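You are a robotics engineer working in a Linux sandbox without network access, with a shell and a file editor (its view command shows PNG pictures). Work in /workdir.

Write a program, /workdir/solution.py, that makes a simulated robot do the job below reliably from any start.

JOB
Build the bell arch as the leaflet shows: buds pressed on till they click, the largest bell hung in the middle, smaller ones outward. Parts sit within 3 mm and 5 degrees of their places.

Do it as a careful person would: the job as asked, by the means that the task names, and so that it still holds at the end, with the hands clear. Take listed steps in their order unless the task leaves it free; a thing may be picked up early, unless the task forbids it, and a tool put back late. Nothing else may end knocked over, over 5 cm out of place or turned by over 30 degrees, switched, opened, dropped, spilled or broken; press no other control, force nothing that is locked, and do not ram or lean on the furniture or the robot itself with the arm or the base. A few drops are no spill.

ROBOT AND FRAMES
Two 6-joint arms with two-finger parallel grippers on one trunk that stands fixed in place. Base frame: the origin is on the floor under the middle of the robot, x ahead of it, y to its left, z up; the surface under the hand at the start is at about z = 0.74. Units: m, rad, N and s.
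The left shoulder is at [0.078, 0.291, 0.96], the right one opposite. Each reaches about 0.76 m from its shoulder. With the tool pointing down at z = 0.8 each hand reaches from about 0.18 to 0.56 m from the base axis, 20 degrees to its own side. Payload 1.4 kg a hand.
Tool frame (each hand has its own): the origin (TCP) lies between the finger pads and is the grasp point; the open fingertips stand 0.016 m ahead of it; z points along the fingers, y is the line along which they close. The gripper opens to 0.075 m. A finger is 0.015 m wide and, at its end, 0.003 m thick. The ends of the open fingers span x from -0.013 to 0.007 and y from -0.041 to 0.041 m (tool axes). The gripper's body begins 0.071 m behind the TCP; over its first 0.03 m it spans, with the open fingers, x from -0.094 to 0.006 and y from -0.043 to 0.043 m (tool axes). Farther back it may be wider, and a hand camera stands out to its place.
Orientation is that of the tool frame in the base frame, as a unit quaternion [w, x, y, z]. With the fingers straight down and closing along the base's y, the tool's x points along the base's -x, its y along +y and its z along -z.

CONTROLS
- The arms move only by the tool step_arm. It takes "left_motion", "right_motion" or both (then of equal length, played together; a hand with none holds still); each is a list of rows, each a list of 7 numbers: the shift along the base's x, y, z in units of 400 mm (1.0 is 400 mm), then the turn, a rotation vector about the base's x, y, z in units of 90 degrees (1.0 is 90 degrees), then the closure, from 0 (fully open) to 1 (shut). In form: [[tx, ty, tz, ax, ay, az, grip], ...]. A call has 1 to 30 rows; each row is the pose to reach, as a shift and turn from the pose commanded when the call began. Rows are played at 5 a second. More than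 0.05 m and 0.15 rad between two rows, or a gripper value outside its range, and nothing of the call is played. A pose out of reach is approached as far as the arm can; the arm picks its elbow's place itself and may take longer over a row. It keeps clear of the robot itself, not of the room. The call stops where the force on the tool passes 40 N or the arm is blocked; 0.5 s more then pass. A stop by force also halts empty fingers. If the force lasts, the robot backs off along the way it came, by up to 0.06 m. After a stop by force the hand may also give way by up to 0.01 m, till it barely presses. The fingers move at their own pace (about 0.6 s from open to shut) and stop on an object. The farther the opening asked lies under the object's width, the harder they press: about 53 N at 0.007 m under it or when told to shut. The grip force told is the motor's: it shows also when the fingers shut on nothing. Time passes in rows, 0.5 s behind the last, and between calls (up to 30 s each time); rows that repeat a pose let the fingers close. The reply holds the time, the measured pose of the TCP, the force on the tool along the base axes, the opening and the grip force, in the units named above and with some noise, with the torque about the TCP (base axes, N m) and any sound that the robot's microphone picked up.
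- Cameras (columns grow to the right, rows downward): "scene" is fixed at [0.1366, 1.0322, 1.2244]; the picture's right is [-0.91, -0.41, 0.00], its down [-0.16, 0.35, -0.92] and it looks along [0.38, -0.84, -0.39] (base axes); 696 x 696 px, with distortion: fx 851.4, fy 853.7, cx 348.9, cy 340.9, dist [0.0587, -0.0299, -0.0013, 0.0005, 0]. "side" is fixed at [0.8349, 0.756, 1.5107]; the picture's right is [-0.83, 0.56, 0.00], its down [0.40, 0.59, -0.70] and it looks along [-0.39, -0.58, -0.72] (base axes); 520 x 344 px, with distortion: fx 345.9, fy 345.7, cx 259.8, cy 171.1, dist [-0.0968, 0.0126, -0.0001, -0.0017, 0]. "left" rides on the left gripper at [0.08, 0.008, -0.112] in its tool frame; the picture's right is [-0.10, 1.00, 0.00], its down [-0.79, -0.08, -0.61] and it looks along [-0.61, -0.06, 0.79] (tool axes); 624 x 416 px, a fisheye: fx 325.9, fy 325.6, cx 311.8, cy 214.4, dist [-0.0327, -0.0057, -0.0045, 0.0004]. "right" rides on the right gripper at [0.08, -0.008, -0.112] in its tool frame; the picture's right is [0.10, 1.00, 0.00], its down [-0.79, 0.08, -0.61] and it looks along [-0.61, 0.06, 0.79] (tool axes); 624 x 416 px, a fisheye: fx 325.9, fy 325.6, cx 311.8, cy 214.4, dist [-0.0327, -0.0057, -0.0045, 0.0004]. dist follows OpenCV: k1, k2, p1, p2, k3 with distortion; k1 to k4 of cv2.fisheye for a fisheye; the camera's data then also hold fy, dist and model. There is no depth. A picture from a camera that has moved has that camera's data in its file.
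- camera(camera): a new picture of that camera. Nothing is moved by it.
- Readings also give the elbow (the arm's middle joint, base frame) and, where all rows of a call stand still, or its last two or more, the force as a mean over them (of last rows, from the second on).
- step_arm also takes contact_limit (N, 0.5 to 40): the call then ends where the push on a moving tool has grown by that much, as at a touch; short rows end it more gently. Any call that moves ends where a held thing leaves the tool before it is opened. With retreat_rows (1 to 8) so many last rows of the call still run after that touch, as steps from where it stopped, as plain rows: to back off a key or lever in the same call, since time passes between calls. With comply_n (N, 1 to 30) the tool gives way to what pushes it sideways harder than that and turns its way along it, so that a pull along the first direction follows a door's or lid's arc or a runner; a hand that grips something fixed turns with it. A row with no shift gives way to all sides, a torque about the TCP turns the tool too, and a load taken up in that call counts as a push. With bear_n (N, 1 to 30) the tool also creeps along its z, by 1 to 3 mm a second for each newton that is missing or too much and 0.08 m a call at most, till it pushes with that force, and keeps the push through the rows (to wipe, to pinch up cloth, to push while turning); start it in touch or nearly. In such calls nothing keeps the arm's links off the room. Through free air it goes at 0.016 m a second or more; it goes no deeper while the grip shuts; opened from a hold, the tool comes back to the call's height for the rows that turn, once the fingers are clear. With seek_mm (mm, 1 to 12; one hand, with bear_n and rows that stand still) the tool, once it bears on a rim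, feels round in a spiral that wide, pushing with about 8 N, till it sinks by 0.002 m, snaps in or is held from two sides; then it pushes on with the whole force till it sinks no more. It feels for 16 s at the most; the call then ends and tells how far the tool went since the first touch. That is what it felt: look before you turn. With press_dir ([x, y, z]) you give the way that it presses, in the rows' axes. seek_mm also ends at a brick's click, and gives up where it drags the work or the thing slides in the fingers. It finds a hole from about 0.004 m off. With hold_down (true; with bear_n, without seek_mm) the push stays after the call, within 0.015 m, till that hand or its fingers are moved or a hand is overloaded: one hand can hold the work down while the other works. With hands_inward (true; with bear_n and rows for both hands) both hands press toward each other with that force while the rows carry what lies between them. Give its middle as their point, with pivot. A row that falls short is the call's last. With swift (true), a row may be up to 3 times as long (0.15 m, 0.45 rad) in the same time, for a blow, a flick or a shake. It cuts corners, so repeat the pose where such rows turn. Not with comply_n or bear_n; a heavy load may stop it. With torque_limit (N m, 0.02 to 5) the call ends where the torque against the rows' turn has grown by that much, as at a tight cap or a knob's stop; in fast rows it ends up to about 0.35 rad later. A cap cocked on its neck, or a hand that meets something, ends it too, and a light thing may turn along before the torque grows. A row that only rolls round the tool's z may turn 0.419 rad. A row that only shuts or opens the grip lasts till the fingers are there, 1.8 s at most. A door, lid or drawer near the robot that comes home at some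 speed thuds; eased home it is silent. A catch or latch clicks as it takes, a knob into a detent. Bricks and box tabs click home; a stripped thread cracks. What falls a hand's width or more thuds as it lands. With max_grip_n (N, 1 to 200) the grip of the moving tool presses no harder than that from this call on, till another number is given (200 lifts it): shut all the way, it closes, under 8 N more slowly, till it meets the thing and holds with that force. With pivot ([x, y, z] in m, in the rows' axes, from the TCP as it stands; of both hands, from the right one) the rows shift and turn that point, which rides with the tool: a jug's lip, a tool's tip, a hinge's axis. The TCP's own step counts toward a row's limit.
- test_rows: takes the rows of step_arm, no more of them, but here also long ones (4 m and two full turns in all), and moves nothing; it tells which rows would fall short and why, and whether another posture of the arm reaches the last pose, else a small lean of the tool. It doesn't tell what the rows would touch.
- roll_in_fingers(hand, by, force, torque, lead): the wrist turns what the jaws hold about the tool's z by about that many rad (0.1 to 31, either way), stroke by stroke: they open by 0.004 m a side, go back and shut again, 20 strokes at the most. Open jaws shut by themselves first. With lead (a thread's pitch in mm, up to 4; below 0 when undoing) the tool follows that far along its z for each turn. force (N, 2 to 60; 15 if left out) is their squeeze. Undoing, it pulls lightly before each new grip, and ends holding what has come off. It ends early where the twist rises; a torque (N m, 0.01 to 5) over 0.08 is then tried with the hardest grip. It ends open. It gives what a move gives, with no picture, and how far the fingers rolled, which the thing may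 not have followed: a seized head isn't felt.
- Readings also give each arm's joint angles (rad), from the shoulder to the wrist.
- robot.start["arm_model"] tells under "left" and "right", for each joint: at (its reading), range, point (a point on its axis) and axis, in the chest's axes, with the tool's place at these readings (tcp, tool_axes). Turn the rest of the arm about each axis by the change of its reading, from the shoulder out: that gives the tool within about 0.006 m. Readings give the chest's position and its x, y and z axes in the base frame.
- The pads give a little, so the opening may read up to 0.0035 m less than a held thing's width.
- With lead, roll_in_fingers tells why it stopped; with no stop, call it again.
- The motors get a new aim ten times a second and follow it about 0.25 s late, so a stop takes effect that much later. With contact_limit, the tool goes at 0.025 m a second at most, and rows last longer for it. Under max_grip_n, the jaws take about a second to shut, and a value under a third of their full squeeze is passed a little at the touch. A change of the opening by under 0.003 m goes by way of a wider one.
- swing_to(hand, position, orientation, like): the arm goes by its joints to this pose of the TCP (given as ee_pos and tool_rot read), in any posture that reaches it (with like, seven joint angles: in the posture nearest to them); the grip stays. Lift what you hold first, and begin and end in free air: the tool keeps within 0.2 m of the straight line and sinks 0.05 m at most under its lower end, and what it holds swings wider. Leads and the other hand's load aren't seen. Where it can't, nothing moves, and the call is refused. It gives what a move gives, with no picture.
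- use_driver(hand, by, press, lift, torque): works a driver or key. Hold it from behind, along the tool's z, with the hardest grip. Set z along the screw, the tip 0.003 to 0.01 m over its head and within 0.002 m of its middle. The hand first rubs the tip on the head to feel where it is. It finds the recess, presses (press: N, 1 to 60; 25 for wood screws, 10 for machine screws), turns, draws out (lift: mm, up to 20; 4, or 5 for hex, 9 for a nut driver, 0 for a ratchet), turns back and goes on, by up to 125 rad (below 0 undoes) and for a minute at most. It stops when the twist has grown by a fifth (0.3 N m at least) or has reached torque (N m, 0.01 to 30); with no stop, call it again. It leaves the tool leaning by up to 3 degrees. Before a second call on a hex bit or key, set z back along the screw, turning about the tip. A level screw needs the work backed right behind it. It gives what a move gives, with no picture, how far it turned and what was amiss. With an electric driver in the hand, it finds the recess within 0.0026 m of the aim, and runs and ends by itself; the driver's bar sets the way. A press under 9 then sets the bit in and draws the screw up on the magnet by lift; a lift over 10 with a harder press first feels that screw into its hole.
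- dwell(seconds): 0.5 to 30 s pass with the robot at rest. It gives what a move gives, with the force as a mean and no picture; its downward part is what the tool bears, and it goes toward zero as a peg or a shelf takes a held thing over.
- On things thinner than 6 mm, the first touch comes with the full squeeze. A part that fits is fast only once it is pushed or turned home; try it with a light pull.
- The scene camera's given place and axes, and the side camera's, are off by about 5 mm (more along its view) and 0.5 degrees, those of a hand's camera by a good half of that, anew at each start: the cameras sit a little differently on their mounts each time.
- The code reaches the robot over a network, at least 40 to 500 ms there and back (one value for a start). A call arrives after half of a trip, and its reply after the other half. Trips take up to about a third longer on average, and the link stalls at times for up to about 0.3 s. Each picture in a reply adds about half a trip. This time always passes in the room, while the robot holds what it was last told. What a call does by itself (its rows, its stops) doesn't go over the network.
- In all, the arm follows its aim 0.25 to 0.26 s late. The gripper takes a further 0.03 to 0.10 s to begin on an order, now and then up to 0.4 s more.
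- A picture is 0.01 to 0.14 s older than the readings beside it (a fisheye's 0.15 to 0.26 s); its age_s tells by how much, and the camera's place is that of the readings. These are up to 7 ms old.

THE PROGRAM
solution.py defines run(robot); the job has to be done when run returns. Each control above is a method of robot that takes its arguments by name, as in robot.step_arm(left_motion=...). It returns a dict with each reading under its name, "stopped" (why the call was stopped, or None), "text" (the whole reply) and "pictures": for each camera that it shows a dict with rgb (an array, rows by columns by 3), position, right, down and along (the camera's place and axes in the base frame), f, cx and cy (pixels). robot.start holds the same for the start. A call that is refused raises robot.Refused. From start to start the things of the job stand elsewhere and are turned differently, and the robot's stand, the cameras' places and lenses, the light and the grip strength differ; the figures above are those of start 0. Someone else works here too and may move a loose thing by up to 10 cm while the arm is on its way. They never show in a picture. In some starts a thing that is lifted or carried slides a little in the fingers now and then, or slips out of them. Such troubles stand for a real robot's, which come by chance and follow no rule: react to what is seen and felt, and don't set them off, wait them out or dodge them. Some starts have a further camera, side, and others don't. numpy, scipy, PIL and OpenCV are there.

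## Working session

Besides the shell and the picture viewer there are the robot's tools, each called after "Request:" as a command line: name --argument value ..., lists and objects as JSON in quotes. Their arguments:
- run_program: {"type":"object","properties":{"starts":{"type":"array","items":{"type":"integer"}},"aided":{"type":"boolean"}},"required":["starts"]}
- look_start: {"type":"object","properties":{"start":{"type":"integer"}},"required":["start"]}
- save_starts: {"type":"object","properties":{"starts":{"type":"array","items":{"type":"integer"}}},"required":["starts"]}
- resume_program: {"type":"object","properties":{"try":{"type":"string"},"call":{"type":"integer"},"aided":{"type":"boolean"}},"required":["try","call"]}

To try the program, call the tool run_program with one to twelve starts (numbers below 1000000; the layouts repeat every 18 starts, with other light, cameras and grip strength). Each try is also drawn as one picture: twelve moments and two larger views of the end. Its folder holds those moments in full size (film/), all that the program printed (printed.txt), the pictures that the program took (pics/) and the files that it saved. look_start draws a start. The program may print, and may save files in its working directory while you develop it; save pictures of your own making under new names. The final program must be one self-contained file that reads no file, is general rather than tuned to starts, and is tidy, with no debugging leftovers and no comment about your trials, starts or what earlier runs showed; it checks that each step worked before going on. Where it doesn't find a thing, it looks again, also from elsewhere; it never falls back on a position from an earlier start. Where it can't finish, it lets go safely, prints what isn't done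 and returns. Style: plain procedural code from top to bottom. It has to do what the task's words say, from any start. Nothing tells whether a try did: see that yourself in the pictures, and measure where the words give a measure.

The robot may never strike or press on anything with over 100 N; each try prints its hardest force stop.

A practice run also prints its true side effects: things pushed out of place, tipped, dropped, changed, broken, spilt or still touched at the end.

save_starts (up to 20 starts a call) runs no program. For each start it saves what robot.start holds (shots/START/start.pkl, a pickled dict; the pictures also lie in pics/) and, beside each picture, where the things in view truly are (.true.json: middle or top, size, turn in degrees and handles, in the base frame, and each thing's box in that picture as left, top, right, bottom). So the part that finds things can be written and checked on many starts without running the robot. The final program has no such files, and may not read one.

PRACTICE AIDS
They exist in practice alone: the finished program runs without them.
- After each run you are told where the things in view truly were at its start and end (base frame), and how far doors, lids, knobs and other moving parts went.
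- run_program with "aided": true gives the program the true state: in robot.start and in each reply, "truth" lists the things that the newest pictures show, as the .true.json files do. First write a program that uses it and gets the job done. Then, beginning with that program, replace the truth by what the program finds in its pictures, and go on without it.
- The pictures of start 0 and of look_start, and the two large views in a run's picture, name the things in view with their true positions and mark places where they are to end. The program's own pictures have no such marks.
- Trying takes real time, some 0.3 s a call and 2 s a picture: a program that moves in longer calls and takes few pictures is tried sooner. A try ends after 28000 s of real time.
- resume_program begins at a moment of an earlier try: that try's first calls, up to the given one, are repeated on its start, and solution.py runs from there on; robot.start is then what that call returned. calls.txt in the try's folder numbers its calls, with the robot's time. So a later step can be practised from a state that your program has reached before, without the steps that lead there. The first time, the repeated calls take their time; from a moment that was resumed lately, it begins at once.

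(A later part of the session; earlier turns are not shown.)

```bash
cd /workdir && cat src/80_skills.py
```

```text
# ---------------------------------------------------------------- keeping things in sight

def refit(job, thing, views, shift=0.004):
    """Fit a loose thing anew where it is believed to lie. False if it is not there."""
    if thing.kind in ("plinth", "lintel"):
        found = match_shape(job, thing, thing.T, views, [shift, shift, 0.0015, 0.01, 0.02, 0.02], (14, 7, 4, 2), 150, 4.0)
    else:
        found = settled_match(job, thing, thing.T, views, shift, (14, 7, 4, 2), 150)
        found = polish(job, thing, found, views) if found["match"] > 0.25 and len(views) == 1 else found
        unturned = match_shape(job, thing, thing.T, views, np.minimum(resting_spread(thing.T, shift), 0.02), (14, 7, 4, 2), 150)
        found = unturned if thing.T[2, 2] < 0.9 and unturned["match"] > found["match"] - 0.08 else found
    if found["match"] < 0.3 or found["count"] < 25:
        return False
    flipped = thing.kind in BELLS and thing.T[:3, 1] @ found["T"][:3, 1] < 0
    thing.T, thing.match = found["T"] @ frame(turn(2, np.pi * flipped)), found["match"]
    return True


def holds(arm):
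    return arm.opening > arm.least_opening


def fit_held(job, arm, view):
    """Update where the held thing sits in the fingers, allowing for a slip. False if it is neither there nor screened."""
    thing, back, first = arm.held, inverse(arm.mount), arm.first_grasp
    pivot = inverse(first)[:3, 3]
    targets = [(view, job.shapes[thing.kind], screens(job, view, thing))]
    spin = 0.15 * np.abs(first[:3, 2]) * (thing.kind in BELLS)
    tries = []
    for slack, reaches in ((1, (6, 4, 2, 2)), (3, (14, 7, 3, 2)), (8, (36, 16, 8, 4, 2))):
        spread = np.r_[0.0006 * slack, 0.0005, 0.0006 * slack, np.array([0.02, 0.03 * slack, 0.02]) + spin]
        found = fit(targets, lambda x: [back @ nudged(first, x, pivot)], spread, reaches=reaches, guesses=100 * slack)
        tries.append(dict(found, match=found["match"] - 0.04 * (slack > 1), slipped=slack > 1))
    found = best_match(tries)
    if not holds(arm) or found["match"] < 0.27 or tries[0]["count"] < 30:
        return holds(arm) and tries[0]["count"] < 30
    arm.grasp = nudged(first, found["x"], pivot)
    arm.first_grasp = arm.grasp if found["slipped"] else first
    thing.T, thing.match = pose(arm) @ arm.grasp, found["match"]
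    return True


def arch_parts(job, *kinds):
    return [thing for thing in job.things if (thing.placed or thing.kind == "plinth") and thing.kind in (kinds or KIT)]


def fit_body(job, view, body, riders, point, spread, searches=((1, (10, 6, 3, 2)), (4, (32, 12, 6, 3, 2)))):
    """Fit some things as one body that turns about this point, and move its riders along. False if it is not seen there."""
    centre, back = frame(p=point), inverse(view["T"])
    targets = [(view, job.shapes[thing.kind], screens(job, view, thing)) for thing in body]

    def change(x):
        return nudged(centre, x) @ inverse(centre)

    tries = [fit(targets, lambda x: back @ change(x) @ np.array([thing.T for thing in body]), slack * np.array(spread),
                 reaches=reaches, guesses=150 * slack) for slack, reaches in searches]
    found = tries[-1] if tries[-1]["match"] > tries[0]["match"] + 0.04 else tries[0]
    if found["match"] < 0.33 or found["count"] < 40:
        return False
    for thing in riders:
        thing.T, thing.match = change(found["x"]) @ thing.T, found["match"]
    return True


def fit_support(job, view, kind, point):
    """Update the pose of what a part of this kind is to sit on. The posts have some play, and the lintel may lean."""
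    if kind in BELLS:
        return fit_body(job, view, arch_parts(job, "lintel"), arch_parts(job, "lintel", "bud", *BELLS), point,
                        [0.002, 0.002, 0.0015, 0.006, 0.02, 0.008])
    plinth, posts = things_of(job, "plinth")[0], arch_parts(job, "post")
    for post in posts:
        post.T = in_socket(plinth.T, post.slot)
    if not fit_body(job, view, arch_parts(job, "plinth", "post", "lintel"), arch_parts(job), point, [0.002, 0.002, 0.001, 0.004, 0.004, 0.008]):
        return False
    for post in posts * (kind != "post"):
        fit_body(job, view, [post], [post], post.T[:3, 3], [0.0003, 0.0003, 1e-5, 1e-4, 1e-4, 1e-4], [(1, (3, 2))])
    return True


def seated(job, thing, view):
    """Whether the picture shows a part at its place in the arch."""
    if not fit_support(job, view, thing.kind, middle_of(thing)):
        return False
    spot = places_of(job, thing.kind)[thing.slot]
    thing.T = spot.T
    spread = [0.003, 0.003, 0.002, 0.2, 0.2, 0.2] if thing.kind in BELLS else [0.0015] * 3 + [0.01] * 3
    found = match_shape(job, thing, spot.T, [view], spread, (12, 6, 3, 2), 200)
    miss = misfit(spot.T, found["T"], spot.pivot)
    print("  check", thing.kind, round(found["match"], 2), found["count"], miss[:3] * 1000, miss[3:] / DEG)
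    return found["match"] > 0.33 and found["count"] > 30 and np.linalg.norm(miss[:2]) < 0.009 and abs(miss[2]) < 0.005


def confirm(job, thing, views):
    """Whether one of these views, or else of four new ones, shows a part at its place."""
    if any(seated(job, thing, view) for view in views if in_picture(view, pixels_of(view, middle_of(thing)))):
        return True
    for count in range(4):
        views += filter(None, [look_at(job, middle_of(thing), views[len(views) - count:], 0.22, thing)])
        if views and seated(job, thing, views[-1]):
            return True
    return False


def check_placed(job, thing, views):
    """A part that no picture shows at its place is searched for. If it lies nowhere else either, it stays in doubt."""
    thing.seen = confirm(job, thing, views)
    if not thing.seen and not lose(job, thing):
        job.things.append(thing)
    thing.placed = True


# ---------------------------------------------------------------- taking and leaving

def let_go(job, arm, wider=0.014):
    """Open the fingers and draw them back."""
    if arm.held is not None:
        arm.held.T = pose(arm) @ arm.grasp
    arm.held = None
    set_fingers(job, arm, min(arm.opening + wider, FULL_OPENING), max_grip_n=200)
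    glide(job, arm, backed(pose(arm)), 0.012)


def lookout(job, arm, thing, tool):
    """A pose above the grip from which the thing can be seen with the fingers well clear of it."""
    tools = np.array([shifted(backed(tool, back), rise * UP) for back, rise in ((0.07, 0.01), (0.06, 0.0), (0.045, 0.0))])
    marks = rate(job, arm, tools[:, None], np.full(len(tools), arm.asked), obstacles(job, arm, thing))
    return tools[np.argmax(np.minimum(marks, 0.8))]


def take(job, move):
    """Close the fingers on a thing. False if that has to be planned anew."""
    arm, thing, grip = job.arms[move.hand], move.thing, move.grip
    planned, arm.asked = thing.T, grip.gap
    if not (park(job, other_arm(job, arm)) and travel(job, arm, lookout(job, arm, thing, move.take))):
        job.refused.append((move.hand, move.take))
        return False
    views, local = [], inverse(planned) @ move.take
    for shift, back in ((0.004, 0.03), (0.002, 0.012)):
        views.append(take_view(job, arm))
        if not refit(job, thing, views, shift):
            glide(job, arm, backed(pose(arm), 0.03), 0.012)
            job.refused.append((move.hand, move.take))
            lose(job, thing)
            return False
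        change = misfit(planned, thing.T, grip.point)
        if len(views) == 1 and (np.linalg.norm(change[:3]) > 0.008 or np.linalg.norm(change[3:]) > 0.25):
            return False
        glide(job, arm, backed(thing.T @ local, back), 0.01)
        settle(job, arm, backed(thing.T @ local, back), 0.003)
    if glide(job, arm, thing.T @ local):
        settle(job, arm, thing.T @ local, 0.0012)
        set_fingers(job, arm, 0.0, max_grip_n=grip.force)
    print("  take", misfit(pose(arm), thing.T @ local)[:3] * 1000, round(arm.opening * 1000, 1), round(thing.match, 2))
    move.origin, move.take = thing.T, pose(arm)
    if not grip.widths[0] < arm.opening + 0.001 < grip.widths[1]:
        let_go(job, arm, grip.gap - arm.opening)
        job.refused.append((move.hand, move.take))
        return False
    grasp = inverse(pose(arm)) @ thing.T
    arm.held, arm.grasp, arm.least_opening = thing, shifted(grasp, (0, -apply(grasp, grip.point)[1], 0)), 0.5 * grip.widths[0] - 0.001
    arm.first_grasp, arm.heard, thing.moves = arm.grasp, "", thing.moves + 1
    return True


def spot_now(job, move):
    return places_of(job, move.thing.kind)[move.spot.slot] if move.spot.goal else move.spot


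def key_points(arm, spot):
    """The points of the held thing that have to be exact, in the tool's frame."""
    return apply(arm.grasp, [SPAN * MM * Y_AXIS, -SPAN * MM * Y_AXIS] if arm.held.kind == "lintel" else [spot.pivot])


def aim_for(job, arm, move):
    """The tool's pose in which the held thing is at its spot."""
    kind, spot = move.thing.kind, spot_now(job, move)
    tool = spot.T @ inverse(move.spot.T) @ move.leave
    held = tool @ arm.grasp
    if kind == "lintel":
        tool = spot.T @ inverse(arm.grasp)
    elif kind in BELLS and spot.goal:
        tool = frame(turn(2, 0.6 * wrap(np.arctan2(*(spot.T[:3, :2].T @ held[:3, 1])), np.pi))) @ tool
    elif not move.pitch:
        tool = frame(rotation(np.cross(held[:3, 2], spot.T[:3, 2]))) @ tool
    tool = shifted(tool, apply(spot.T, spot.pivot) - apply(tool @ arm.grasp, spot.pivot))
    skin = job.shapes[kind]["spots"]
    return shifted(tool, (not spot.goal) * (apply(spot.T, skin)[:, 2].min() - apply(tool @ arm.grasp, skin)[:, 2].min()) * UP)


def line_up(job, arm, move, by, tolerance, hover=None):
    """Bring the held thing to its goal shifted by so much, going by pictures of both. Returns the tool's aim, or None."""
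    tool = shifted(aim_for(job, arm, move), by)
    for _ in range(3):
        settle(job, arm, tool, max(tolerance, 0.001), key_points(arm, move.spot), hover)
        view, spot = take_view(job, arm), spot_now(job, move)
        if clicked(arm) or not (fit_held(job, arm, view) and fit_support(job, view, arm.held.kind, apply(spot.T, spot.pivot))):
            return None
        before, tool = tool, shifted(aim_for(job, arm, move), by)
        if joint_room(arm, solve_joints(arm.base, tool)) < 0:
            return None
        if max(np.linalg.norm(misfit(before, tool, point)[:3]) for point in key_points(arm, move.spot)) < max(0.003, 2 * tolerance):
            break
    settle(job, arm, tool, tolerance, key_points(arm, move.spot), hover)
    return tool if holds(arm) else None


def enter(job, arm, tool, points):
    """Lower the held part from over the pose where it begins to enter till it is well in. False if it catches."""
    depth, slack = (0.012, 0.005) if arm.held.kind == "lintel" else (0.007, 0.003)
    for _ in range(3):
        sink(job, arm, points.mean(0), max(height_over(arm, tool, points.mean(0)[None]) + depth, 0.002))
        if height_over(arm, tool, points) < slack - depth or clicked(arm):
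            return True
    return False


def press_on(job, arm, tool, points, pushes):
    """Press the held bud on a little harder each time, till it clicks. False if it does not."""
    for _ in range(pushes):
        if not clicked(arm):
            sink(job, arm, points[0], max(height_over(arm, tool, points), 0) + 0.004)
    return clicked(arm)


def push_home(job, arm, tool, points):
    """Push a post or the lintel, once it has entered, down to its seat. False if it sticks on the way."""
    height = height_over(arm, tool, points)
    for _ in range(5):
        glide(job, arm, shifted(tool, max(height - 0.014, -0.004) * UP), 0.004, touching=True)
        before, height = height, height_over(arm, tool, points)
        print("  home", round(height * 1000, 1), misfit(pose(arm), tool, points.mean(0))[:3] * 1000, arm.force)
        if before < 0.01 and height < 0.002 or height > before - 0.002:
            break
    return height < 0.008


def lower_onto(job, arm, move):
    """Lower the held part into its hole or onto its pins. Where it catches, lift it and try beside."""
    entry = ENTRY[arm.held.kind] * MM
    if line_up(job, arm, move, move.spot.approach[-1], 0.003) is None:
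        return False
    for ahead, aside in ((0, 0), (-1, 0), (1, 0), (0, 0), (0, 1), (0, -1), (-2, 0), (2, 0), (1, 1), (-1, -1), (1, -1), (-1, 1)):
        across = unit(pose(arm)[:3, 1] * [1, 1, 0])
        beside = 0.001 * aside * across + 0.0012 * ahead * np.cross(across, UP)
        tool = line_up(job, arm, move, entry * UP + beside, 0.0003, 0.007)
        if tool is None or clicked(arm):
            return clicked(arm)
        points, home = key_points(arm, move.spot), shifted(tool, -entry * UP)
        entered = enter(job, arm, tool, points)
        print("  lower", ahead, aside, entered, misfit(pose(arm), tool, points.mean(0))[:3] * 1000, arm.force, arm.heard.split())
        if entered and arm.held.kind == "bud" and press_on(job, arm, home, points, 6):
            return True
        if entered and arm.held.kind != "bud" and push_home(job, arm, home, points) and is_down(job, arm, move):
            return True
        glide(job, arm, shifted(tool, 0.007 * UP), 0.005)
    return False


def is_down(job, arm, move):
    """Whether a picture agrees that the held part has gone down, rather than having slid up in the fingers."""
    view, spot = take_view(job, arm), spot_now(job, move)
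    if holds(arm) and fit_held(job, arm, view):
        fit_support(job, view, arm.held.kind, spot.T[:3, 3])
    height = height_over(arm, spot_now(job, move).T @ inverse(arm.grasp), key_points(arm, spot))
    print("  down", round(height * 1000, 1))
    return height < (0.007 if arm.held.kind == "lintel" else 0.01)


def hang(job, arm, move):
    """Pass the held bell's ring over the hook's tip and down into its dip. Where a picture does not show it there, go back and try anew."""
    for _ in range(3):
        low, high, start = spot_now(job, move).approach
        tool = line_up(job, arm, move, start, 0.0015)
        if tool is None:
            return False
        for by in (start + high) / 2 - start, high - start, low - start:
            glide(job, arm, shifted(tool, by), 0.005)
            settle(job, arm, shifted(tool, by), 0.002, key_points(arm, move.spot))
        view = take_view(job, arm)
        fit_held(job, arm, view)
        fit_support(job, view, arm.held.kind, middle_of(arm.held))
        ahead, aside, above = apply(inverse(spot_now(job, move).T) @ pose(arm) @ arm.grasp, move.spot.pivot) - move.spot.pivot
        print("  hang", np.array([ahead, aside, above]) * 1000)
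        if holds(arm) and ahead > -0.005 and abs(aside) < 0.006 and -0.004 < above < 0.012:
            return True
        for by in high - start, 0 * start:
            glide(job, arm, shifted(tool, by), 0.005)
    return False


def set_down(job, arm, move):
    """Put the held thing at a resting place and see how it has settled. False if it did not get there."""
    if not travel(job, arm, shifted(aim_for(job, arm, move), 0.025 * UP)):
        return False
    fit_held(job, arm, take_view(job, arm))
    tool = aim_for(job, arm, move)
    tool = shifted(tool, max(FELT_TOP + 0.006 - (apply(tool, HAND_BALLS[:, :3])[:, 2] - HAND_BALLS[:, 3]).min(), 0) * UP)
    glide(job, arm, shifted(tool, 0.008 * UP))
    settle(job, arm, shifted(tool, 0.008 * UP), 0.003, [TCP, arm.grasp[:3, 3]])
    if not holds(arm):
        return False
    glide(job, arm, shifted(tool, -0.003 * UP), 0.004)
    let_go(job, arm, move.grip.gap - arm.opening)
    move.thing.T = shifted(move.spot.T, (middle_of(move.thing) - apply(move.spot.T, MIDDLE[move.thing.kind] * MM * UP)) * [1, 1, 0] * (not move.pitch))
    if not refit(job, move.thing, [take_view(job, arm)], 0.006):
        lose(job, move.thing)
    return True


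def put_in(job, arm, move):
    """Bring the held part into the arch and let it go there. False if it is still in the hand or was lost on the way."""
    thing, start = move.thing, move.spot.approach[-1]
    if not (travel(job, arm, shifted(aim_for(job, arm, move), start)) and (hang if thing.kind in BELLS else lower_onto)(job, arm, move)):
        return False
    let_go(job, arm, 0.012)
    thing.T, thing.slot = spot_now(job, move).T, move.spot.slot
    check_placed(job, thing, [take_view(job, arm)])
    return True


def press_buds(job):
    """After a pop, grip each bud in turn and press it: one that has come loose clicks again."""
    for bud in arch_parts(job, "bud") * 2 * (job.pops > 0):
        options = choices(job, bud, places_of(job, "bud")[bud.slot])
        move = safest_move(job, bud, options, [options], [])
        arm = job.arms[move.hand]
        if job.pops and move.risk < 100 and take(job, move):
            job.pops -= press_on(job, arm, pose(arm), key_points(arm, move.spot), 3)
            print("  pressed", job.pops, arm.force, arm.heard)
            let_go(job, arm, 0.012)


def find_arch(job):
    """Look at the plinth anew. If it has been moved, search for it and take the parts on it along."""
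    plinth = things_of(job, "plinth")[0]
    view = look_at(job, middle_of(plinth), [])
    if view is None or fit_support(job, view, "post", middle_of(plinth)):
        return
    if not lose(job, plinth):
        job.things.append(plinth)
    for thing in arch_parts(job, *STEPS):
        thing.T = things_of(job, "plinth")[0].T @ inverse(plinth.T) @ thing.T


def do_move(job, move):
    """One pick and place. A thing that cannot be left as planned goes back to where it lay."""
    arm, thing = job.arms[move.hand], move.thing
    if not take(job, move):
        return
    glide(job, arm, shifted(pose(arm), lying_at(thing.T).approach[0]))
    if fit_held(job, arm, take_view(job, arm)) and (put_in if move.spot.goal else set_down)(job, arm, move):
        return
    set_fingers(job, arm, 0.0)
    print("  failed", arm.opening, arm.heard.split())
    back = SimpleNamespace(**dict(vars(move), spot=new_spot(move.origin, []), leave=move.take, pitch=0))
    if holds(arm):
        job.refused.append((move.hand, move.leave))
    if not any(holds(arm) and set_down(job, arm, back) for _ in range(2)):
        let_go(job, arm, 0.03)
        lose(job, thing)
    if move.spot.goal:
        find_arch(job)


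# ---------------------------------------------------------------- setting the arch upright

CREST_CLEAR, TIP_BACK = 0.024, 0.013


def upright_lintel(plinth, x=(0.0, 0.0, 0.0)):
    """The lintel's pose over the plinth when the arch leans, twists and sways by so much."""
    return (plinth @ frame(turn(1, x[0]) @ turn(2, x[1]), np.array([SOCKET_X, 0, 35]) * MM)
            @ frame(p=(0, x[2], (SHOULDER - ENTRY["post"]) * MM)))


def fit_lean(job, view):
    """Update the plinth and what stands on it. Returns how far the lintel lies off its place."""
    plinth, lintel, back = things_of(job, "plinth")[0], things_of(job, "lintel")[0], inverse(view["T"])

    def place(x):
        return np.array([nudged(plinth.T, x), upright_lintel(nudged(plinth.T, x), x[6:])])

    found = fit([(view, job.shapes[thing.kind], screens(job, view, thing)) for thing in (plinth, lintel)], lambda x: back @ place(x),
                [0.003, 0.003, 0.002, 0.005, 0.005, 0.008, 0.03, 0.01, 0.001], reaches=(20, 10, 5, 3, 2), guesses=400)
    if found["match"] > 0.33:
        change = place(found["x"])[1] @ inverse(lintel.T)
        for thing in arch_parts(job, "lintel", "bud", *BELLS):
            thing.T = change @ thing.T
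        plinth.T = place(found["x"])[0]
    print("  lean", round(found["match"], 2), found["x"][6:] * [1 / DEG, 1 / DEG, 1000], found["doubt"][6] / DEG)
    return (lintel.T - upright_lintel(plinth.T))[:3, 3]


def crest_push(job):
    """The mark, arm and tool pose (in the plinth's frame) that are best for touching the upright crest with the shut fingertips."""
    plinth = things_of(job, "plinth")[0]
    R = plinth.T[:3, :3].T @ np.array([tool_axes(yaw * DEG, tilt * DEG) for yaw in range(-60, 61, 10) for tilt in range(0, 46, 5)])
    tips = np.vstack([job.shapes[finger]["spots"] for finger in ("finger_a", "finger_b")]) @ R.transpose(0, 2, 1)
    lowest = tips[..., 2].min(1)
    foremost = np.where(tips[..., 2] < lowest[:, None] + 0.018, tips[..., 0], -1).max(1)
    local = upright_lintel(frame()) @ frame(R, np.array([CREST_X[0], 18, 37]) * MM - np.c_[foremost, 0.016 * R[:, 1, 2], lowest])
    ways = np.stack([plinth.T @ shifted(local, by) for by in (TIP_BACK * X_AXIS, -CREST_CLEAR * X_AXIS, 0.03 * UP - CREST_CLEAR * X_AXIS)], 1)
    solids = obstacles(job, job.arms["left"], *things_of(job, "lintel"))
    return best_of(job, lambda arm: rate(job, arm, ways, np.zeros(len(R)), solids) - np.abs(R[:, 0, 1]) + 0.5 * R[:, 0, 2], local)


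def straighten(job):
    """Tip the arch back as far as its play allows and ease it forward again: so its pegs come to bear on the backs of their holes."""
    plinth, (mark, arm, local) = things_of(job, "plinth")[0], crest_push(job)
    arm.asked = 0.0
    print("  crest", mark, arm.hand, local[:3, 2])
    if np.isinf(mark) or not (park(job, other_arm(job, arm)) and travel(job, arm, plinth.T @ shifted(local, 0.03 * UP - CREST_CLEAR * X_AXIS))):
        return
    fit_lean(job, take_view(job, arm))
    clear, back = (plinth.T @ shifted(local, by * X_AXIS) for by in (-CREST_CLEAR, TIP_BACK))
    glide(job, arm, clear)
    settle(job, arm, clear, 0.002)
    for step in (0.002, 0.002, 0.001):
        glide(job, arm, back, step, touching=True)
    print("  pushed", misfit(pose(arm), back)[:3] * 1000, arm.force)
    fit_lean(job, take_view(job, arm))
    glide(job, arm, clear, 0.0008)
    glide(job, arm, backed(clear), 0.012)


def set_upright(job):
    """The posts have play in their sockets, so the bells' weight can leave the arch leaning. Returns the last view of it, in a list."""
    plinth = things_of(job, "plinth")[0]
    for _ in range(3):
        straighten(job)
        view = look_at(job, apply(plinth.T, 0.11 * UP), [], 0.3)
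        job.lean = abs(fit_lean(job, view) @ plinth.T[:3, 0]) if view else np.inf
        if job.lean < 0.002:
            break
    return [view] if view else []
```

```bash
cd /workdir && cat src/70_plan.py src/75_search.py
```

```text
# ---------------------------------------------------------------- choosing grips and places

def blocks_of(kind):
    """Boxes and cylinders (middle, half sizes; in mm) that enclose a thing."""
    if kind in BELLS:
        radius, height = BELLS[kind]
        body = height - BELL_HEAD
        return [((0, 0, 0.1 * body), (radius, 0.1 * body)), ((0, 0, 0.35 * body), (0.83 * radius, 0.15 * body)),
                ((0, 0, 0.7 * body), (0.7 * radius, 0.2 * body)), ((0, 0, height - 13), (2, 11.3, 13))]
    return {"post": [((0, 0, 10), (7, 10)), ((0, 0, 82), (14.5, 63)), ((0, 0, 162), (5, 17))],
            "bud": [((0, 0, 14), (11, 14)), ((0, 0, 34), (6, 7))],
            "plinth": [((0, 0, 6.5), (50, 195, 6.5)), ((0, 0, 24), (44, 188, 11))],
            "lintel": [((0, 0, 11), (11, 185, 11)), ((6, 0, 33), (4, 134, 11)), ((6, 0, 52), (4, 30, 11))]
            + [((-30, k * HOOK_PITCH, 12.5), (20, 2, 5)) for k in range(-3, 4)],
            "leaflet": [((20, 0, 149), (20, LEAFLET[0] / 2, 149))]}[kind]


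def solids_of(thing):
    """A thing's blocks, grown by a margin that is wider round what topples easily."""
    T = thing.T @ frame(turn(1, np.arctan2(LEAFLET[1], LEAFLET[2]))) if thing.kind == "leaflet" else thing.T
    shaky = thing.kind == "post" and not thing.placed and T[2, 2] > 0.5
    margin = 0.008 if shaky else 0.004 if thing.kind == "leaflet" else 0.0 if thing.placed or thing.kind == "plinth" else 0.002
    return [solid(T, np.array(middle) * MM, np.array(half) * MM, margin) for middle, half in blocks_of(thing.kind)]


def ground_solids(job):
    blocks = [((0, 0, -9), (FELT_HALF[0] + 5, FELT_HALF[1] + 5, 9))]
    for x, y, length, width, height in (RIB, (*CUP[:3], *CUP[2:4])):
        blocks += [((x, side * y, height / 2), (length / 2, width / 2, height / 2)) for side in (-1, 1)]
    return ([solid(job.board, np.array(middle) * MM, np.array(half) * MM) for middle, half in blocks]
            + [solid(frame(), (0.6, 0, TABLE_TOP - 0.05), (0.6, 1.5, 0.05))])


def obstacles(job, arm, *ignored):
    return fixed_solids(arm.hand) + [part for thing in others(job, *ignored) for part in solids_of(thing)]


def new_grip(name, point, widths, tilt, headings, cost, depth=9.0, force=200.0):
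    """A way to hold a thing: tool poses in its frame, all alike by the thing's symmetry."""
    R = tool_axes(np.array(headings) * DEG, tilt * DEG)
    return SimpleNamespace(name=name, tilt=tilt, widths=np.array(widths) * MM, gap=(widths[1] + 15) * MM, cost=cost, force=force,
                           point=np.array(point) * MM, poses=frame(R, (point - R @ (-1.0, 0, depth)) * MM))


def grips_of(kind):
    round_about, sideways = np.arange(0, 360, 10), [*range(-135, -35, 7), *range(44, 150, 7)]
    if kind == "post":
        return ([new_grip("pin", (0, 0, 160), (6, 13), tilt, round_about, abs(tilt - 15) / 120 + 0.3 * (tilt < -20))
                 for tilt in (-65, -58, -52, -47, -43, -30, -15, 0, 10, 20, 27, 40, 50)]
                + [new_grip("belly", (0, 0, 48), (21, 31), tilt, round_about, 0.7, 10.0) for tilt in sideways])
    if kind == "bud":
        return ([new_grip("base", (0, 0, 13.5), (17, 25), tilt, round_about, abs(tilt - 30) / 100, 9.5) for tilt in range(-20, 60, 10)]
                + [new_grip("side", (0, 0, 10), (17, 25), tilt, round_about, 0.6, 11.0) for tilt in sideways])
    if kind == "lintel":
        return ([new_grip("crest", (6.3, 0, 45), (4, 11), tilt, [heading], 0.1 + abs(tilt) / 200, 5)
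                 for heading in (90, -90) for tilt in (-15, 0, 15, 30)]
                + [new_grip("hooks", (-35, side * HOOK_PITCH / 2, 11), (43, 50), tilt, [heading], abs(tilt - best) / 100)
                   for side in (-1, 1) for heading, best, tilts in ((0, 35, (20, 28, 35, 42, 50)), (180, 10, (0, 8, 16, 24))) for tilt in tilts])
    radius, height = BELLS[kind]
    ring, body = height - RING_RADIUS - RING_WIRE, height - BELL_HEAD
    return ([new_grip("ring", (0, 0, ring), (18, 26), tilt, (0, 180), abs(tilt - 35) / 150, 7, 20.0) for tilt in range(-20, 50, 10)]
            + [new_grip("skirt", (0, 0, 0.5 * body), (1.3 * radius - 3, 2 * radius + 3), tilt, (heading, heading + 180),
                        0.55 + abs(wrap(heading, 180)) / 300, 11.5, 20.0)
               for tilt in [-20, 0, 15, 30] + sideways for heading in range(0, 180, 15)])


def clear_of_palm(grip, shape):
    """Whether a thing held like this stays clear of the gripper's body."""
    points = apply(inverse(grip.poses[0]), shape["skin"])
    return (np.linalg.norm(points[:, None] - HAND_BALLS[:, :3], axis=-1) - HAND_BALLS[:, 3]).min() > 0.005


def usable_grips(shapes):
    return {kind: [grip for grip in grips_of(kind) if clear_of_palm(grip, shapes[kind])] for kind in STEPS}


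def rate(job, arm, ways, openings, solids):
    """A mark for each row of tool poses: higher with more room for the joints and the hand, -inf where it will not do."""
    q = solve_joints(arm.base, ways)
    joints = joint_room(arm, q).min(1)
    marks = 0.5 * np.minimum(joints / 0.25, 1) - 0.1 * np.abs(q[..., 4:]).sum(2).max(1) - 2 * np.maximum(STRETCHED - q[:, 0, 2], 0)
    valid, least = np.flatnonzero(joints > 0.03), np.full(len(ways), 0.012)
    for stage in range(ways.shape[1]):
        centres, radii = arm_balls(arm, q[valid, stage], openings[valid])
        above = gaps(centres, radii - 0.003 * (radii < 0.0037) + 0.006 * (radii > 0.015), ground_solids(job)) > 0.001
        valid, centres = valid[above], centres[above]
        as_read = arm_balls(SimpleNamespace(base=arm_base(arm.hand)), q[valid, stage] - arm.offsets, openings[valid])
        least[valid] = np.min([least[valid], gaps(centres, radii, solids), gaps(*as_read, fixed_solids(arm.hand)) - 0.006], 0)
        valid = valid[least[valid] > 0.001]
    marks = np.where(np.isin(np.arange(len(ways)), valid), marks + least / 0.012, -np.inf)
    for hand, T in job.refused:
        if hand == arm.hand:
            marks -= 0.6 * (np.abs(ways[:, 0] - T)[:, :3].max(1) @ (1, 1, 1, 10) < 0.7)
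    return marks


def best_of(job, marks_of, tools):
    """The best mark that either arm has for any of these tool poses, with that arm and pose."""
    options = [(marks.max(), arm, tools[np.argmax(marks)]) for arm in job.arms.values() for marks in [marks_of(arm)]]
    return max(options, key=lambda option: option[0])


def backed(T, by=0.045):
    return T @ frame(p=(0, 0, -by))


def new_spot(T, approach, pitches=(0,), pivot=(0.0, 0.0, 0.0), **more):
    """Where a thing lies or is to go, the shifts that it comes by, and how far it may be pitched about pivot when let go."""
    return SimpleNamespace(**dict(dict(T=T, approach=np.array(approach), pitches=pitches, pivot=pivot, goal=False, cost=0.0), **more))


def pitched(job, kind, spot, tools, pitch):
    """Tool poses turned about their own y through the spot's pivot; a thing set down like that keeps its height."""
    pivot = apply(spot.T, spot.pivot)
    R = rotation(tools[:, :3, 1] * pitch * DEG)
    lift = 0.0 if spot.goal else job.shapes[kind]["spots"][:, 0].max() * abs(np.sin(pitch * DEG))
    return frame(R @ tools[:, :3, :3], pivot + lift * UP + (R @ (tools[:, :3, 3] - pivot)[..., None])[..., 0])


def in_sight(arm, tools, point):
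    """The angle by which a point lies inside the picture of the hand's camera, for an array of tool poses."""
    x, y, z = ((inverse(tools) @ np.r_[point, 1])[:, :3] - arm.mount[:3, 3]).T
    return np.minimum(25 * DEG - np.abs(np.arctan2(-x, z) - 26 * DEG), 45 * DEG - np.arctan2(np.abs(y), z))


def choices(job, thing, spot):
    """For each hand and grip in turn: the risk of using it at this spot, and the best tool pose and pitch."""
    grips = job.grips[thing.kind]
    owner = np.concatenate([[k] * len(grip.poses) for k, grip in enumerate(grips)] * len(spot.pitches))
    plain = spot.T @ np.concatenate([grip.poses for grip in grips])
    tools, pitches = np.concatenate([pitched(job, thing.kind, spot, plain, pitch) for pitch in spot.pitches]), np.repeat(spot.pitches, len(plain))
    names, openings, costs = (np.array([getattr(grip, key) for grip in grips])[owner] for key in ("name", "gap", "cost"))
    found = SimpleNamespace(spot=spot, risks=np.full(2 * len(grips), np.inf), tools=np.zeros((2 * len(grips), 4, 4)), pitches=np.zeros(2 * len(grips)))
    upright = (tools[:, 2, 2] < -0.45) & (np.abs(tools[:, 2, 1]) < 0.45)
    for first, arm in zip((0, len(grips)), job.arms.values()):
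        sight = in_sight(arm, tools, apply(spot.T, spot.pivot))
        steep = unit((tools @ arm.mount)[:, :3, 3] - spot.T[:3, 3])[:, 2]
        useful = (names != "crest") & (sight > 0) if spot.goal else upright
        for name in set(names[useful]):
            some = np.flatnonzero(useful & (names == name))
            own = solids_of(SimpleNamespace(kind="lintel", T=spot.T, placed=True))[:3] if name == "hooks" else []
            ways = np.stack([tools[some], backed(tools[some])] + [shifted(tools[some], by) for by in spot.approach], 1)
            marks = rate(job, arm, ways, openings[some], obstacles(job, arm, thing) + own) - np.abs(pitches[some]) / 60 - spot.cost - costs[some]
            marks -= spot.goal * (np.maximum(0.4 - 3 * sight[some], 0) + (thing.kind == "post") * np.maximum(1.0 - 4 * steep[some], 0))
            order = np.argsort(marks)[np.isfinite(np.sort(marks))]
            keys = first + owner[some[order]]
            found.risks[keys], found.tools[keys], found.pitches[keys] = np.exp(-2 * marks[order]), tools[some[order]], pitches[some[order]]
    return found


def lying_at(T):
    """The spot from which a thing is lifted: straight up, or a little toward the robot if it does not stand."""
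    return new_spot(T, [0.035 * UP - 0.012 * X_AXIS * (T[2, 2] < 0.9)])


def add_rim_grips(job, bell):
    """For a lying bell that the usual grips can hardly reach: add the best pinches on its rim, a little askew if need be."""
    if choices(job, bell, lying_at(bell.T)).risks.min() < 1.5:
        return
    R = np.array([tool_axes(yaw * DEG, tilt * DEG, roll * DEG) for yaw in range(-90, 91, 4) for tilt in range(20, 62, 2) for roll in range(-35, 36, 7)])
    R, radius = R[np.abs(R[:, :, 1] @ bell.T[:3, 2]) < 0.35], BELLS[bell.kind][0]
    tools = frame(R, apply(bell.T, 0.004 * UP) + 0.002 * UP - R @ (-0.001, 0, 0.0115))
    ways = np.stack([tools, backed(tools), shifted(tools, lying_at(bell.T).approach[0])], 1)
    for arm in job.arms.values():
        marks = rate(job, arm, ways, np.full(len(R), (2 * radius + 18) * MM), obstacles(job, arm, bell)) - 2 * np.abs(R[:, :, 1] @ bell.T[:3, 2])
        for k in np.argsort(-marks)[:min(np.isfinite(marks).sum(), 4)]:
            grip = new_grip("rim", (0, 0, 4), (1.5 * radius, 2 * radius + 3), 0, [0], 0.7, force=20.0)
            grip.poses = frame(turn(2, [0, np.pi])) @ inverse(bell.T) @ tools[k]
            job.grips[bell.kind].append(grip)


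def in_socket(plinth, slot):
    return plinth @ frame(p=np.array([SOCKET_X, slot * SPAN, 35 - ENTRY["post"]]) * MM)


def places_of(job, kind):
    """The places of this kind of part in the arch, by their slots."""
    plinth = things_of(job, "plinth")[0].T
    shoulders = {post.slot: apply(post.T, SHOULDER * MM * UP) for post in things_of(job, "post") if post.placed}
    if kind == "post":
        spots = [new_spot(in_socket(plinth, slot), [0.026 * UP, 0.05 * UP], slot=slot) for slot in (-1, 1)]
    elif kind == "lintel":
        span = shoulders[1] - shoulders[-1]
        axes = np.array([unit(np.cross(span, UP)), unit(span), np.cross(unit(np.cross(span, UP)), unit(span))]).T
        spots = [new_spot(frame(axes, shoulders[-1] + span / 2), [0.047 * UP], slot=0)]
    elif kind == "bud":
        spots = [new_spot(frame(plinth[:3, :3], shoulders[slot] + BAR[1] * MM * UP), [0.027 * UP], slot=slot) for slot in (-1, 1)]
    else:
        lintel, ring = things_of(job, "lintel")[0].T, (BELLS[kind][1] - 2 * RING_WIRE) * MM * UP
        axes, number = turn(2, yaw_of(lintel)), list(BELLS).index(kind)
        spots = [new_spot(frame(axes, apply(lintel, np.array([HOOK[2][0], slot * HOOK_PITCH, HUNG_RING]) * MM) - ring),
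                          np.array([(0, 0, 4), (-4, 0, 9.5), (-23, 0, 11.4)]) * MM @ axes.T, (0, -12, 12, -24, 24, -34, 34), ring, slot=slot)
                 for slot in sorted({-number, number})]
    return {spot.slot: SimpleNamespace(**dict(vars(spot), goal=True)) for spot in spots}


def goals_of(job, kind):
    taken = [thing.slot for thing in things_of(job, kind) if thing.placed]
    return [spot for slot, spot in places_of(job, kind).items() if slot not in taken]


def resting_spots(job, thing, near):
    """Free places on the felt or the plinth to put a thing down, those in the open and close to near first."""
    kind, skin = thing.kind, job.shapes[thing.kind]["skin"]
    plinth = things_of(job, "plinth")[0]
    places = [apply(job.board, (x, y, 0)) for x in np.arange(-0.12, 0.13, 0.04) for y in np.arange(-0.39, 0.4, 0.06)]
    places += [apply(plinth.T, (x, y, 0.035)) for x in (-0.022, 0.0) for y in (-0.1, -0.05, 0, 0.05, 0.1) if not job.reserved]
    if kind == "lintel":
        turns = [turn(2, yaw_of(plinth.T) + (yaw + flip) * DEG) for yaw in (0, 22, -22) for flip in (0, 180)]
    else:
        standing = range(0, 180, 30) if kind in BELLS else [0]
        lying = turn(1, (105 if kind in BELLS else 90) * DEG)
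        rolled = turn(2, np.arctan2(thing.T[2, 1], -thing.T[2, 0]) * (kind in BELLS and abs(thing.T[2, 1]) > 0.5))
        turns = [turn(2, yaw * DEG) for yaw in standing] + [turn(2, yaw * DEG) @ lying @ rolled for yaw in range(0, 360, 30)]
    tipped = np.array([0, -0.4, 0.4, -0.75, 0.75, -1, 1]) * STEADY_TILT.get(kind, 0)
    around = [part for other in others(job, thing, plinth) for part in solids_of(other)] + fixed_solids("left") + job.reserved
    room = gaps(np.array(places)[:, None] + 0.02 * UP, 0.0, around + solids_of(plinth), 0.08)
    for k in np.argsort(np.linalg.norm((places - near)[:, :2], axis=1) - 3 * room):
        place = places[k]
        solids = around + ground_solids(job)[1:-1] + solids_of(plinth) * bool(place[2] < FELT_TOP + 0.01)
        for R in turns:
            T = frame(R, place - R @ (MIDDLE[kind] * MM * UP) * [1, 1, 0] - (skin @ R[2]).min() * UP)
            points, stands = apply(T, skin), R[2, 2] > 0.9
            low = points[(points[:, 2] < place[2] + 0.002) & (np.linalg.norm(points - place, axis=1) < 0.07)]
            level = np.all(np.abs(ground_height(job, low) - place[2]) < 0.005) and np.all(on_board(job, low, -0.012 if stands else -0.04))
            raised = points + np.maximum(place[2] + 0.008 - points[:, 2:], 0) * UP
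            if level and (stands or place[2] < FELT_TOP + 0.01) and gaps(raised[None], 0.0, solids)[0] > 0.006:
                yield new_spot(shifted(T, 0.001 * UP), [0.025 * UP], np.unique(tipped * stands), cost=0.7 * (kind == "post") if stands else 0.2)


def safest_move(job, thing, take, goals, stops):
    """The first pick and place of the least risky way to a goal. stops lists the choices to leave and to retake at each resting place."""
    leaves = goals + [leave for leave, _ in stops]
    risks = np.array([leave.risks + 0.1 * np.linalg.norm((leave.spot.T - thing.T)[:3, 3]) for leave in leaves])
    retakes = np.array([retake.risks + 0.04 + 0.05 * thing.moves for _, retake in stops]).reshape(-1, risks.shape[1])
    after = np.r_[np.zeros(len(goals)), np.full(len(stops), np.inf)]
    for _ in range(4):
        after[len(goals):] = (retakes + (risks + after[:, None]).min(0)).min(1)
    total = take.risks + risks + after[:, None] + 100 * job.early * (after[:, None] == 0)
    place, key = np.unravel_index(np.argmin(total), total.shape)
    hand, number = divmod(key, len(job.grips[thing.kind]))
    return SimpleNamespace(thing=thing, hand=HANDS[hand], grip=job.grips[thing.kind][number], take=take.tools[key], spot=leaves[place].spot,
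                           leave=leaves[place].tools[key], pitch=leaves[place].pitches[key], risk=total[place, key])


def plan_route(job, thing, take, goals):
    """Weigh more and more resting places till a way is safe enough. Returns its first move, or None."""
    stops, move = [], safest_move(job, thing, take, goals, [])
    for spot in resting_spots(job, thing, 0.6 * goals[0].spot.T[:3, 3] + 0.4 * thing.T[:3, 3]):
        if move.risk < 0.45 + 0.005 * len(stops) or len(stops) > 500 or np.isinf(take.risks.min()):
            break
        stops.append((choices(job, thing, spot), choices(job, thing, lying_at(spot.T))))
        move = safest_move(job, thing, take, goals, stops)
    return move if move.risk < 100 else None


def plan_move(job, kind):
    """The next pick and place on the way of a part of this kind into the arch, or None."""
    options = [(thing, choices(job, thing, lying_at(thing.T)), [choices(job, thing, spot) for spot in goals_of(job, kind)])
               for thing in things_of(job, kind) if not thing.placed]
    options.sort(key=lambda option: safest_move(job, *option, []).risk)
    return next(filter(None, (plan_route(job, *option) for option in options)), None)


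def when_due(job, kind):
    """The job with the arch added as it will stand when this kind of part is next."""
    future = SimpleNamespace(**dict(vars(job), early=True, reserved=solids_of(things_of(job, "plinth")[0])))
    for earlier in STEPS[:STEPS.index(kind)]:
        future.things = [SimpleNamespace(kind=earlier, T=spot.T, placed=True, slot=spot.slot) for spot in goals_of(future, earlier)] + future.things
    return future


def plan_fetch(job):
    """A move that brings out early a part that the arch would shut in, or None."""
    for thing in (thing for thing in job.things if thing.kind in STEPS[2:] and not thing.placed and thing.moves < 2):
        future = when_due(job, thing.kind)
        take, later = (choices(world, thing, lying_at(thing.T)) for world in (job, future))
        if later.risks.min() > take.risks.min() + 0.25:
            move = plan_route(future, thing, take, [choices(future, thing, spot) for spot in goals_of(future, thing.kind)])
            if move:
                return move
    return None


# ---------------------------------------------------------------- getting about, and searching

SURVEY = {"left": [(0.27, 0.20, 1.0, -15, 0), (0.45, 0.27, 0.99, -65, 8), (0.42, 0.36, 0.99, 0, 32), (0.40, 0.45, 0.99, 75, 10),
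                   (0.36, 0.54, 0.99, -30, 10), (0.27, 0.44, 1.0, 10, 0), (0.22, 0.57, 0.99, 25, 0)],
          "right": [(0.27, -0.07, 0.99, 15, 0), (0.39, -0.08, 0.99, 75, 12), (0.42, -0.16, 0.99, 10, 30), (0.44, -0.22, 0.99, -60, 12),
                    (0.43, -0.40, 0.99, 55, 8), (0.28, -0.24, 1.0, -10, 0), (0.26, -0.4, 1.0, -5, 0)]}


def load_of(job, arm):
    if arm.held is None:
        return None
    skin = apply(arm.grasp, job.shapes[arm.held.kind]["skin"])
    return np.c_[skin, np.full(len(skin), 0.002)]


def travel(job, arm, T):
    """Take the tool to T on a clear way."""
    goal = solve_joints(arm.base, T)
    if joint_room(arm, goal) < 0:
        return False
    other = other_arm(job, arm)
    centres, radii = arm_balls(other, posture(other)[None], other.opening)
    solids = (obstacles(job, arm, arm.held) + ground_solids(job)
              + [solid(frame(), centre, (0, 0), radius + 0.015) for centre, radius in zip(centres[0], radii) if radius > 0.011])
    for _ in range(2):
        corners = plan_path(arm, posture(arm), goal, solids, max(arm.opening, arm.asked), load_of(job, arm))
        if corners is None or play(job, arm, timed(arm, corners, 1.0 if arm.held is None else 0.6) + [goal]):
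            return corners is not None
        if arm.held is not None:
            set_fingers(job, arm, 0.0)
            if not holds(arm):
                break
    return False


def park(job, arm):
    T = frame(tool_axes(SIDE[arm.hand] * 45 * DEG, 15 * DEG), (0.22, SIDE[arm.hand] * 0.49, 1.02))
    return np.linalg.norm((pose(arm) - T)[:3, 3]) < 0.03 or travel(job, arm, T)


def survey(job):
    """Pictures of the whole table from high enough to pass over everything."""
    views = []
    for hand in HANDS:
        arm = job.arms[hand]
        for x, y, z, yaw, tilt in SURVEY[hand]:
            q = solve_joints(arm_base(hand), frame(tool_axes(yaw * DEG, tilt * DEG), (x, y, z)))
            play(job, arm, timed(arm, [posture(arm), q]) + [q])
            views.append(take_view(job, arm))
    return views


def look_at(job, point, earlier, distance=0.27, thing=None):
    """A new picture of a point or a thing there, from where nothing hides it and unlike the earlier ones; None if there is no such place."""
    R = np.array([tool_axes(yaw * DEG, tilt * DEG) for yaw in range(-105, 106, 15) for tilt in (-15, 0, 15, 30, 45)])
    rays, options = [unit(view["T"][:3, 3] - point) for view in earlier], []
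    for arm in job.arms.values():
        tools = np.concatenate([frame(R, point - R @ (arm.mount[:3, 3] + far * unit((-forward, 0, 1))))
                                for far in (distance, 1.25 * distance, 1.6 * distance) for forward in (0.3, 0.55)])
        eyes = (tools @ arm.mount)[:, :3, 3]
        solids = obstacles(job, arm)
        marks = rate(job, arm, np.stack([tools, shifted(tools, -0.03 * UP)], 1), np.full(len(tools), FULL_OPENING), solids)
        sight = point + unit(eyes - point)[:, None] * np.arange(0.02 if thing else 0.05, distance, 0.008)[:, None]
        marks -= (gaps(sight, 0.0, obstacles(job, arm, thing)) < 0.008) + 3 * np.linalg.norm(eyes - point, axis=1) + 0.3 * np.linalg.norm(tools[:, :3, 3] - pose(arm)[:3, 3], axis=1)
        marks -= 3 * np.max([np.maximum(unit(eyes - point) @ ray, 0.7) for ray in rays] + [np.full(len(eyes), 0.7)], 0)
        marks[tools[:, 2, 3] < job.safe_height] = -np.inf
        options += [(marks[k], arm, tools[k]) for k in np.argsort(-marks)[:3] if np.isfinite(marks[k])]
    for _, arm, T in sorted(options, key=lambda option: -option[0]):
        arm.asked = FULL_OPENING
        if park(job, other_arm(job, arm)) and travel(job, arm, T):
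            return take_view(job, arm)
    return None


def search(job, kind, near=None):
    """Look for a missing thing of this kind: round the place where it was last, then all over the table."""
    job.safe_height = 1.0 if "plinth" in missing(job) else 0.975 if "post" in missing(job) else 0.86
    rounds = [] if near is None else [[near] * 2, [near + 0.09 * way for way in circle(1, 4)[0]]]
    rounds += [[apply(job.board, (x, y, 0)) for x in (-0.1, 0.2)] for y in (0, 0.2, -0.2, 0.4, -0.4, 0.55, -0.55)] * 2
    views, count = [], len(things_of(job, kind))
    for points in rounds:
        for point in points:
            view = look_at(job, np.r_[point[:2], FELT_TOP + 0.01], views[-4:])
            views += [view] if view else []
        find_things(job, views[-6:])
        if len(things_of(job, kind)) > count:
            break
    job.safe_height = 0.86
    return len(things_of(job, kind)) > count


def lose(job, thing):
    """Forget where a thing is, and search for it."""
    job.things = others(job, thing)
    return search(job, thing.kind, middle_of(thing))
```

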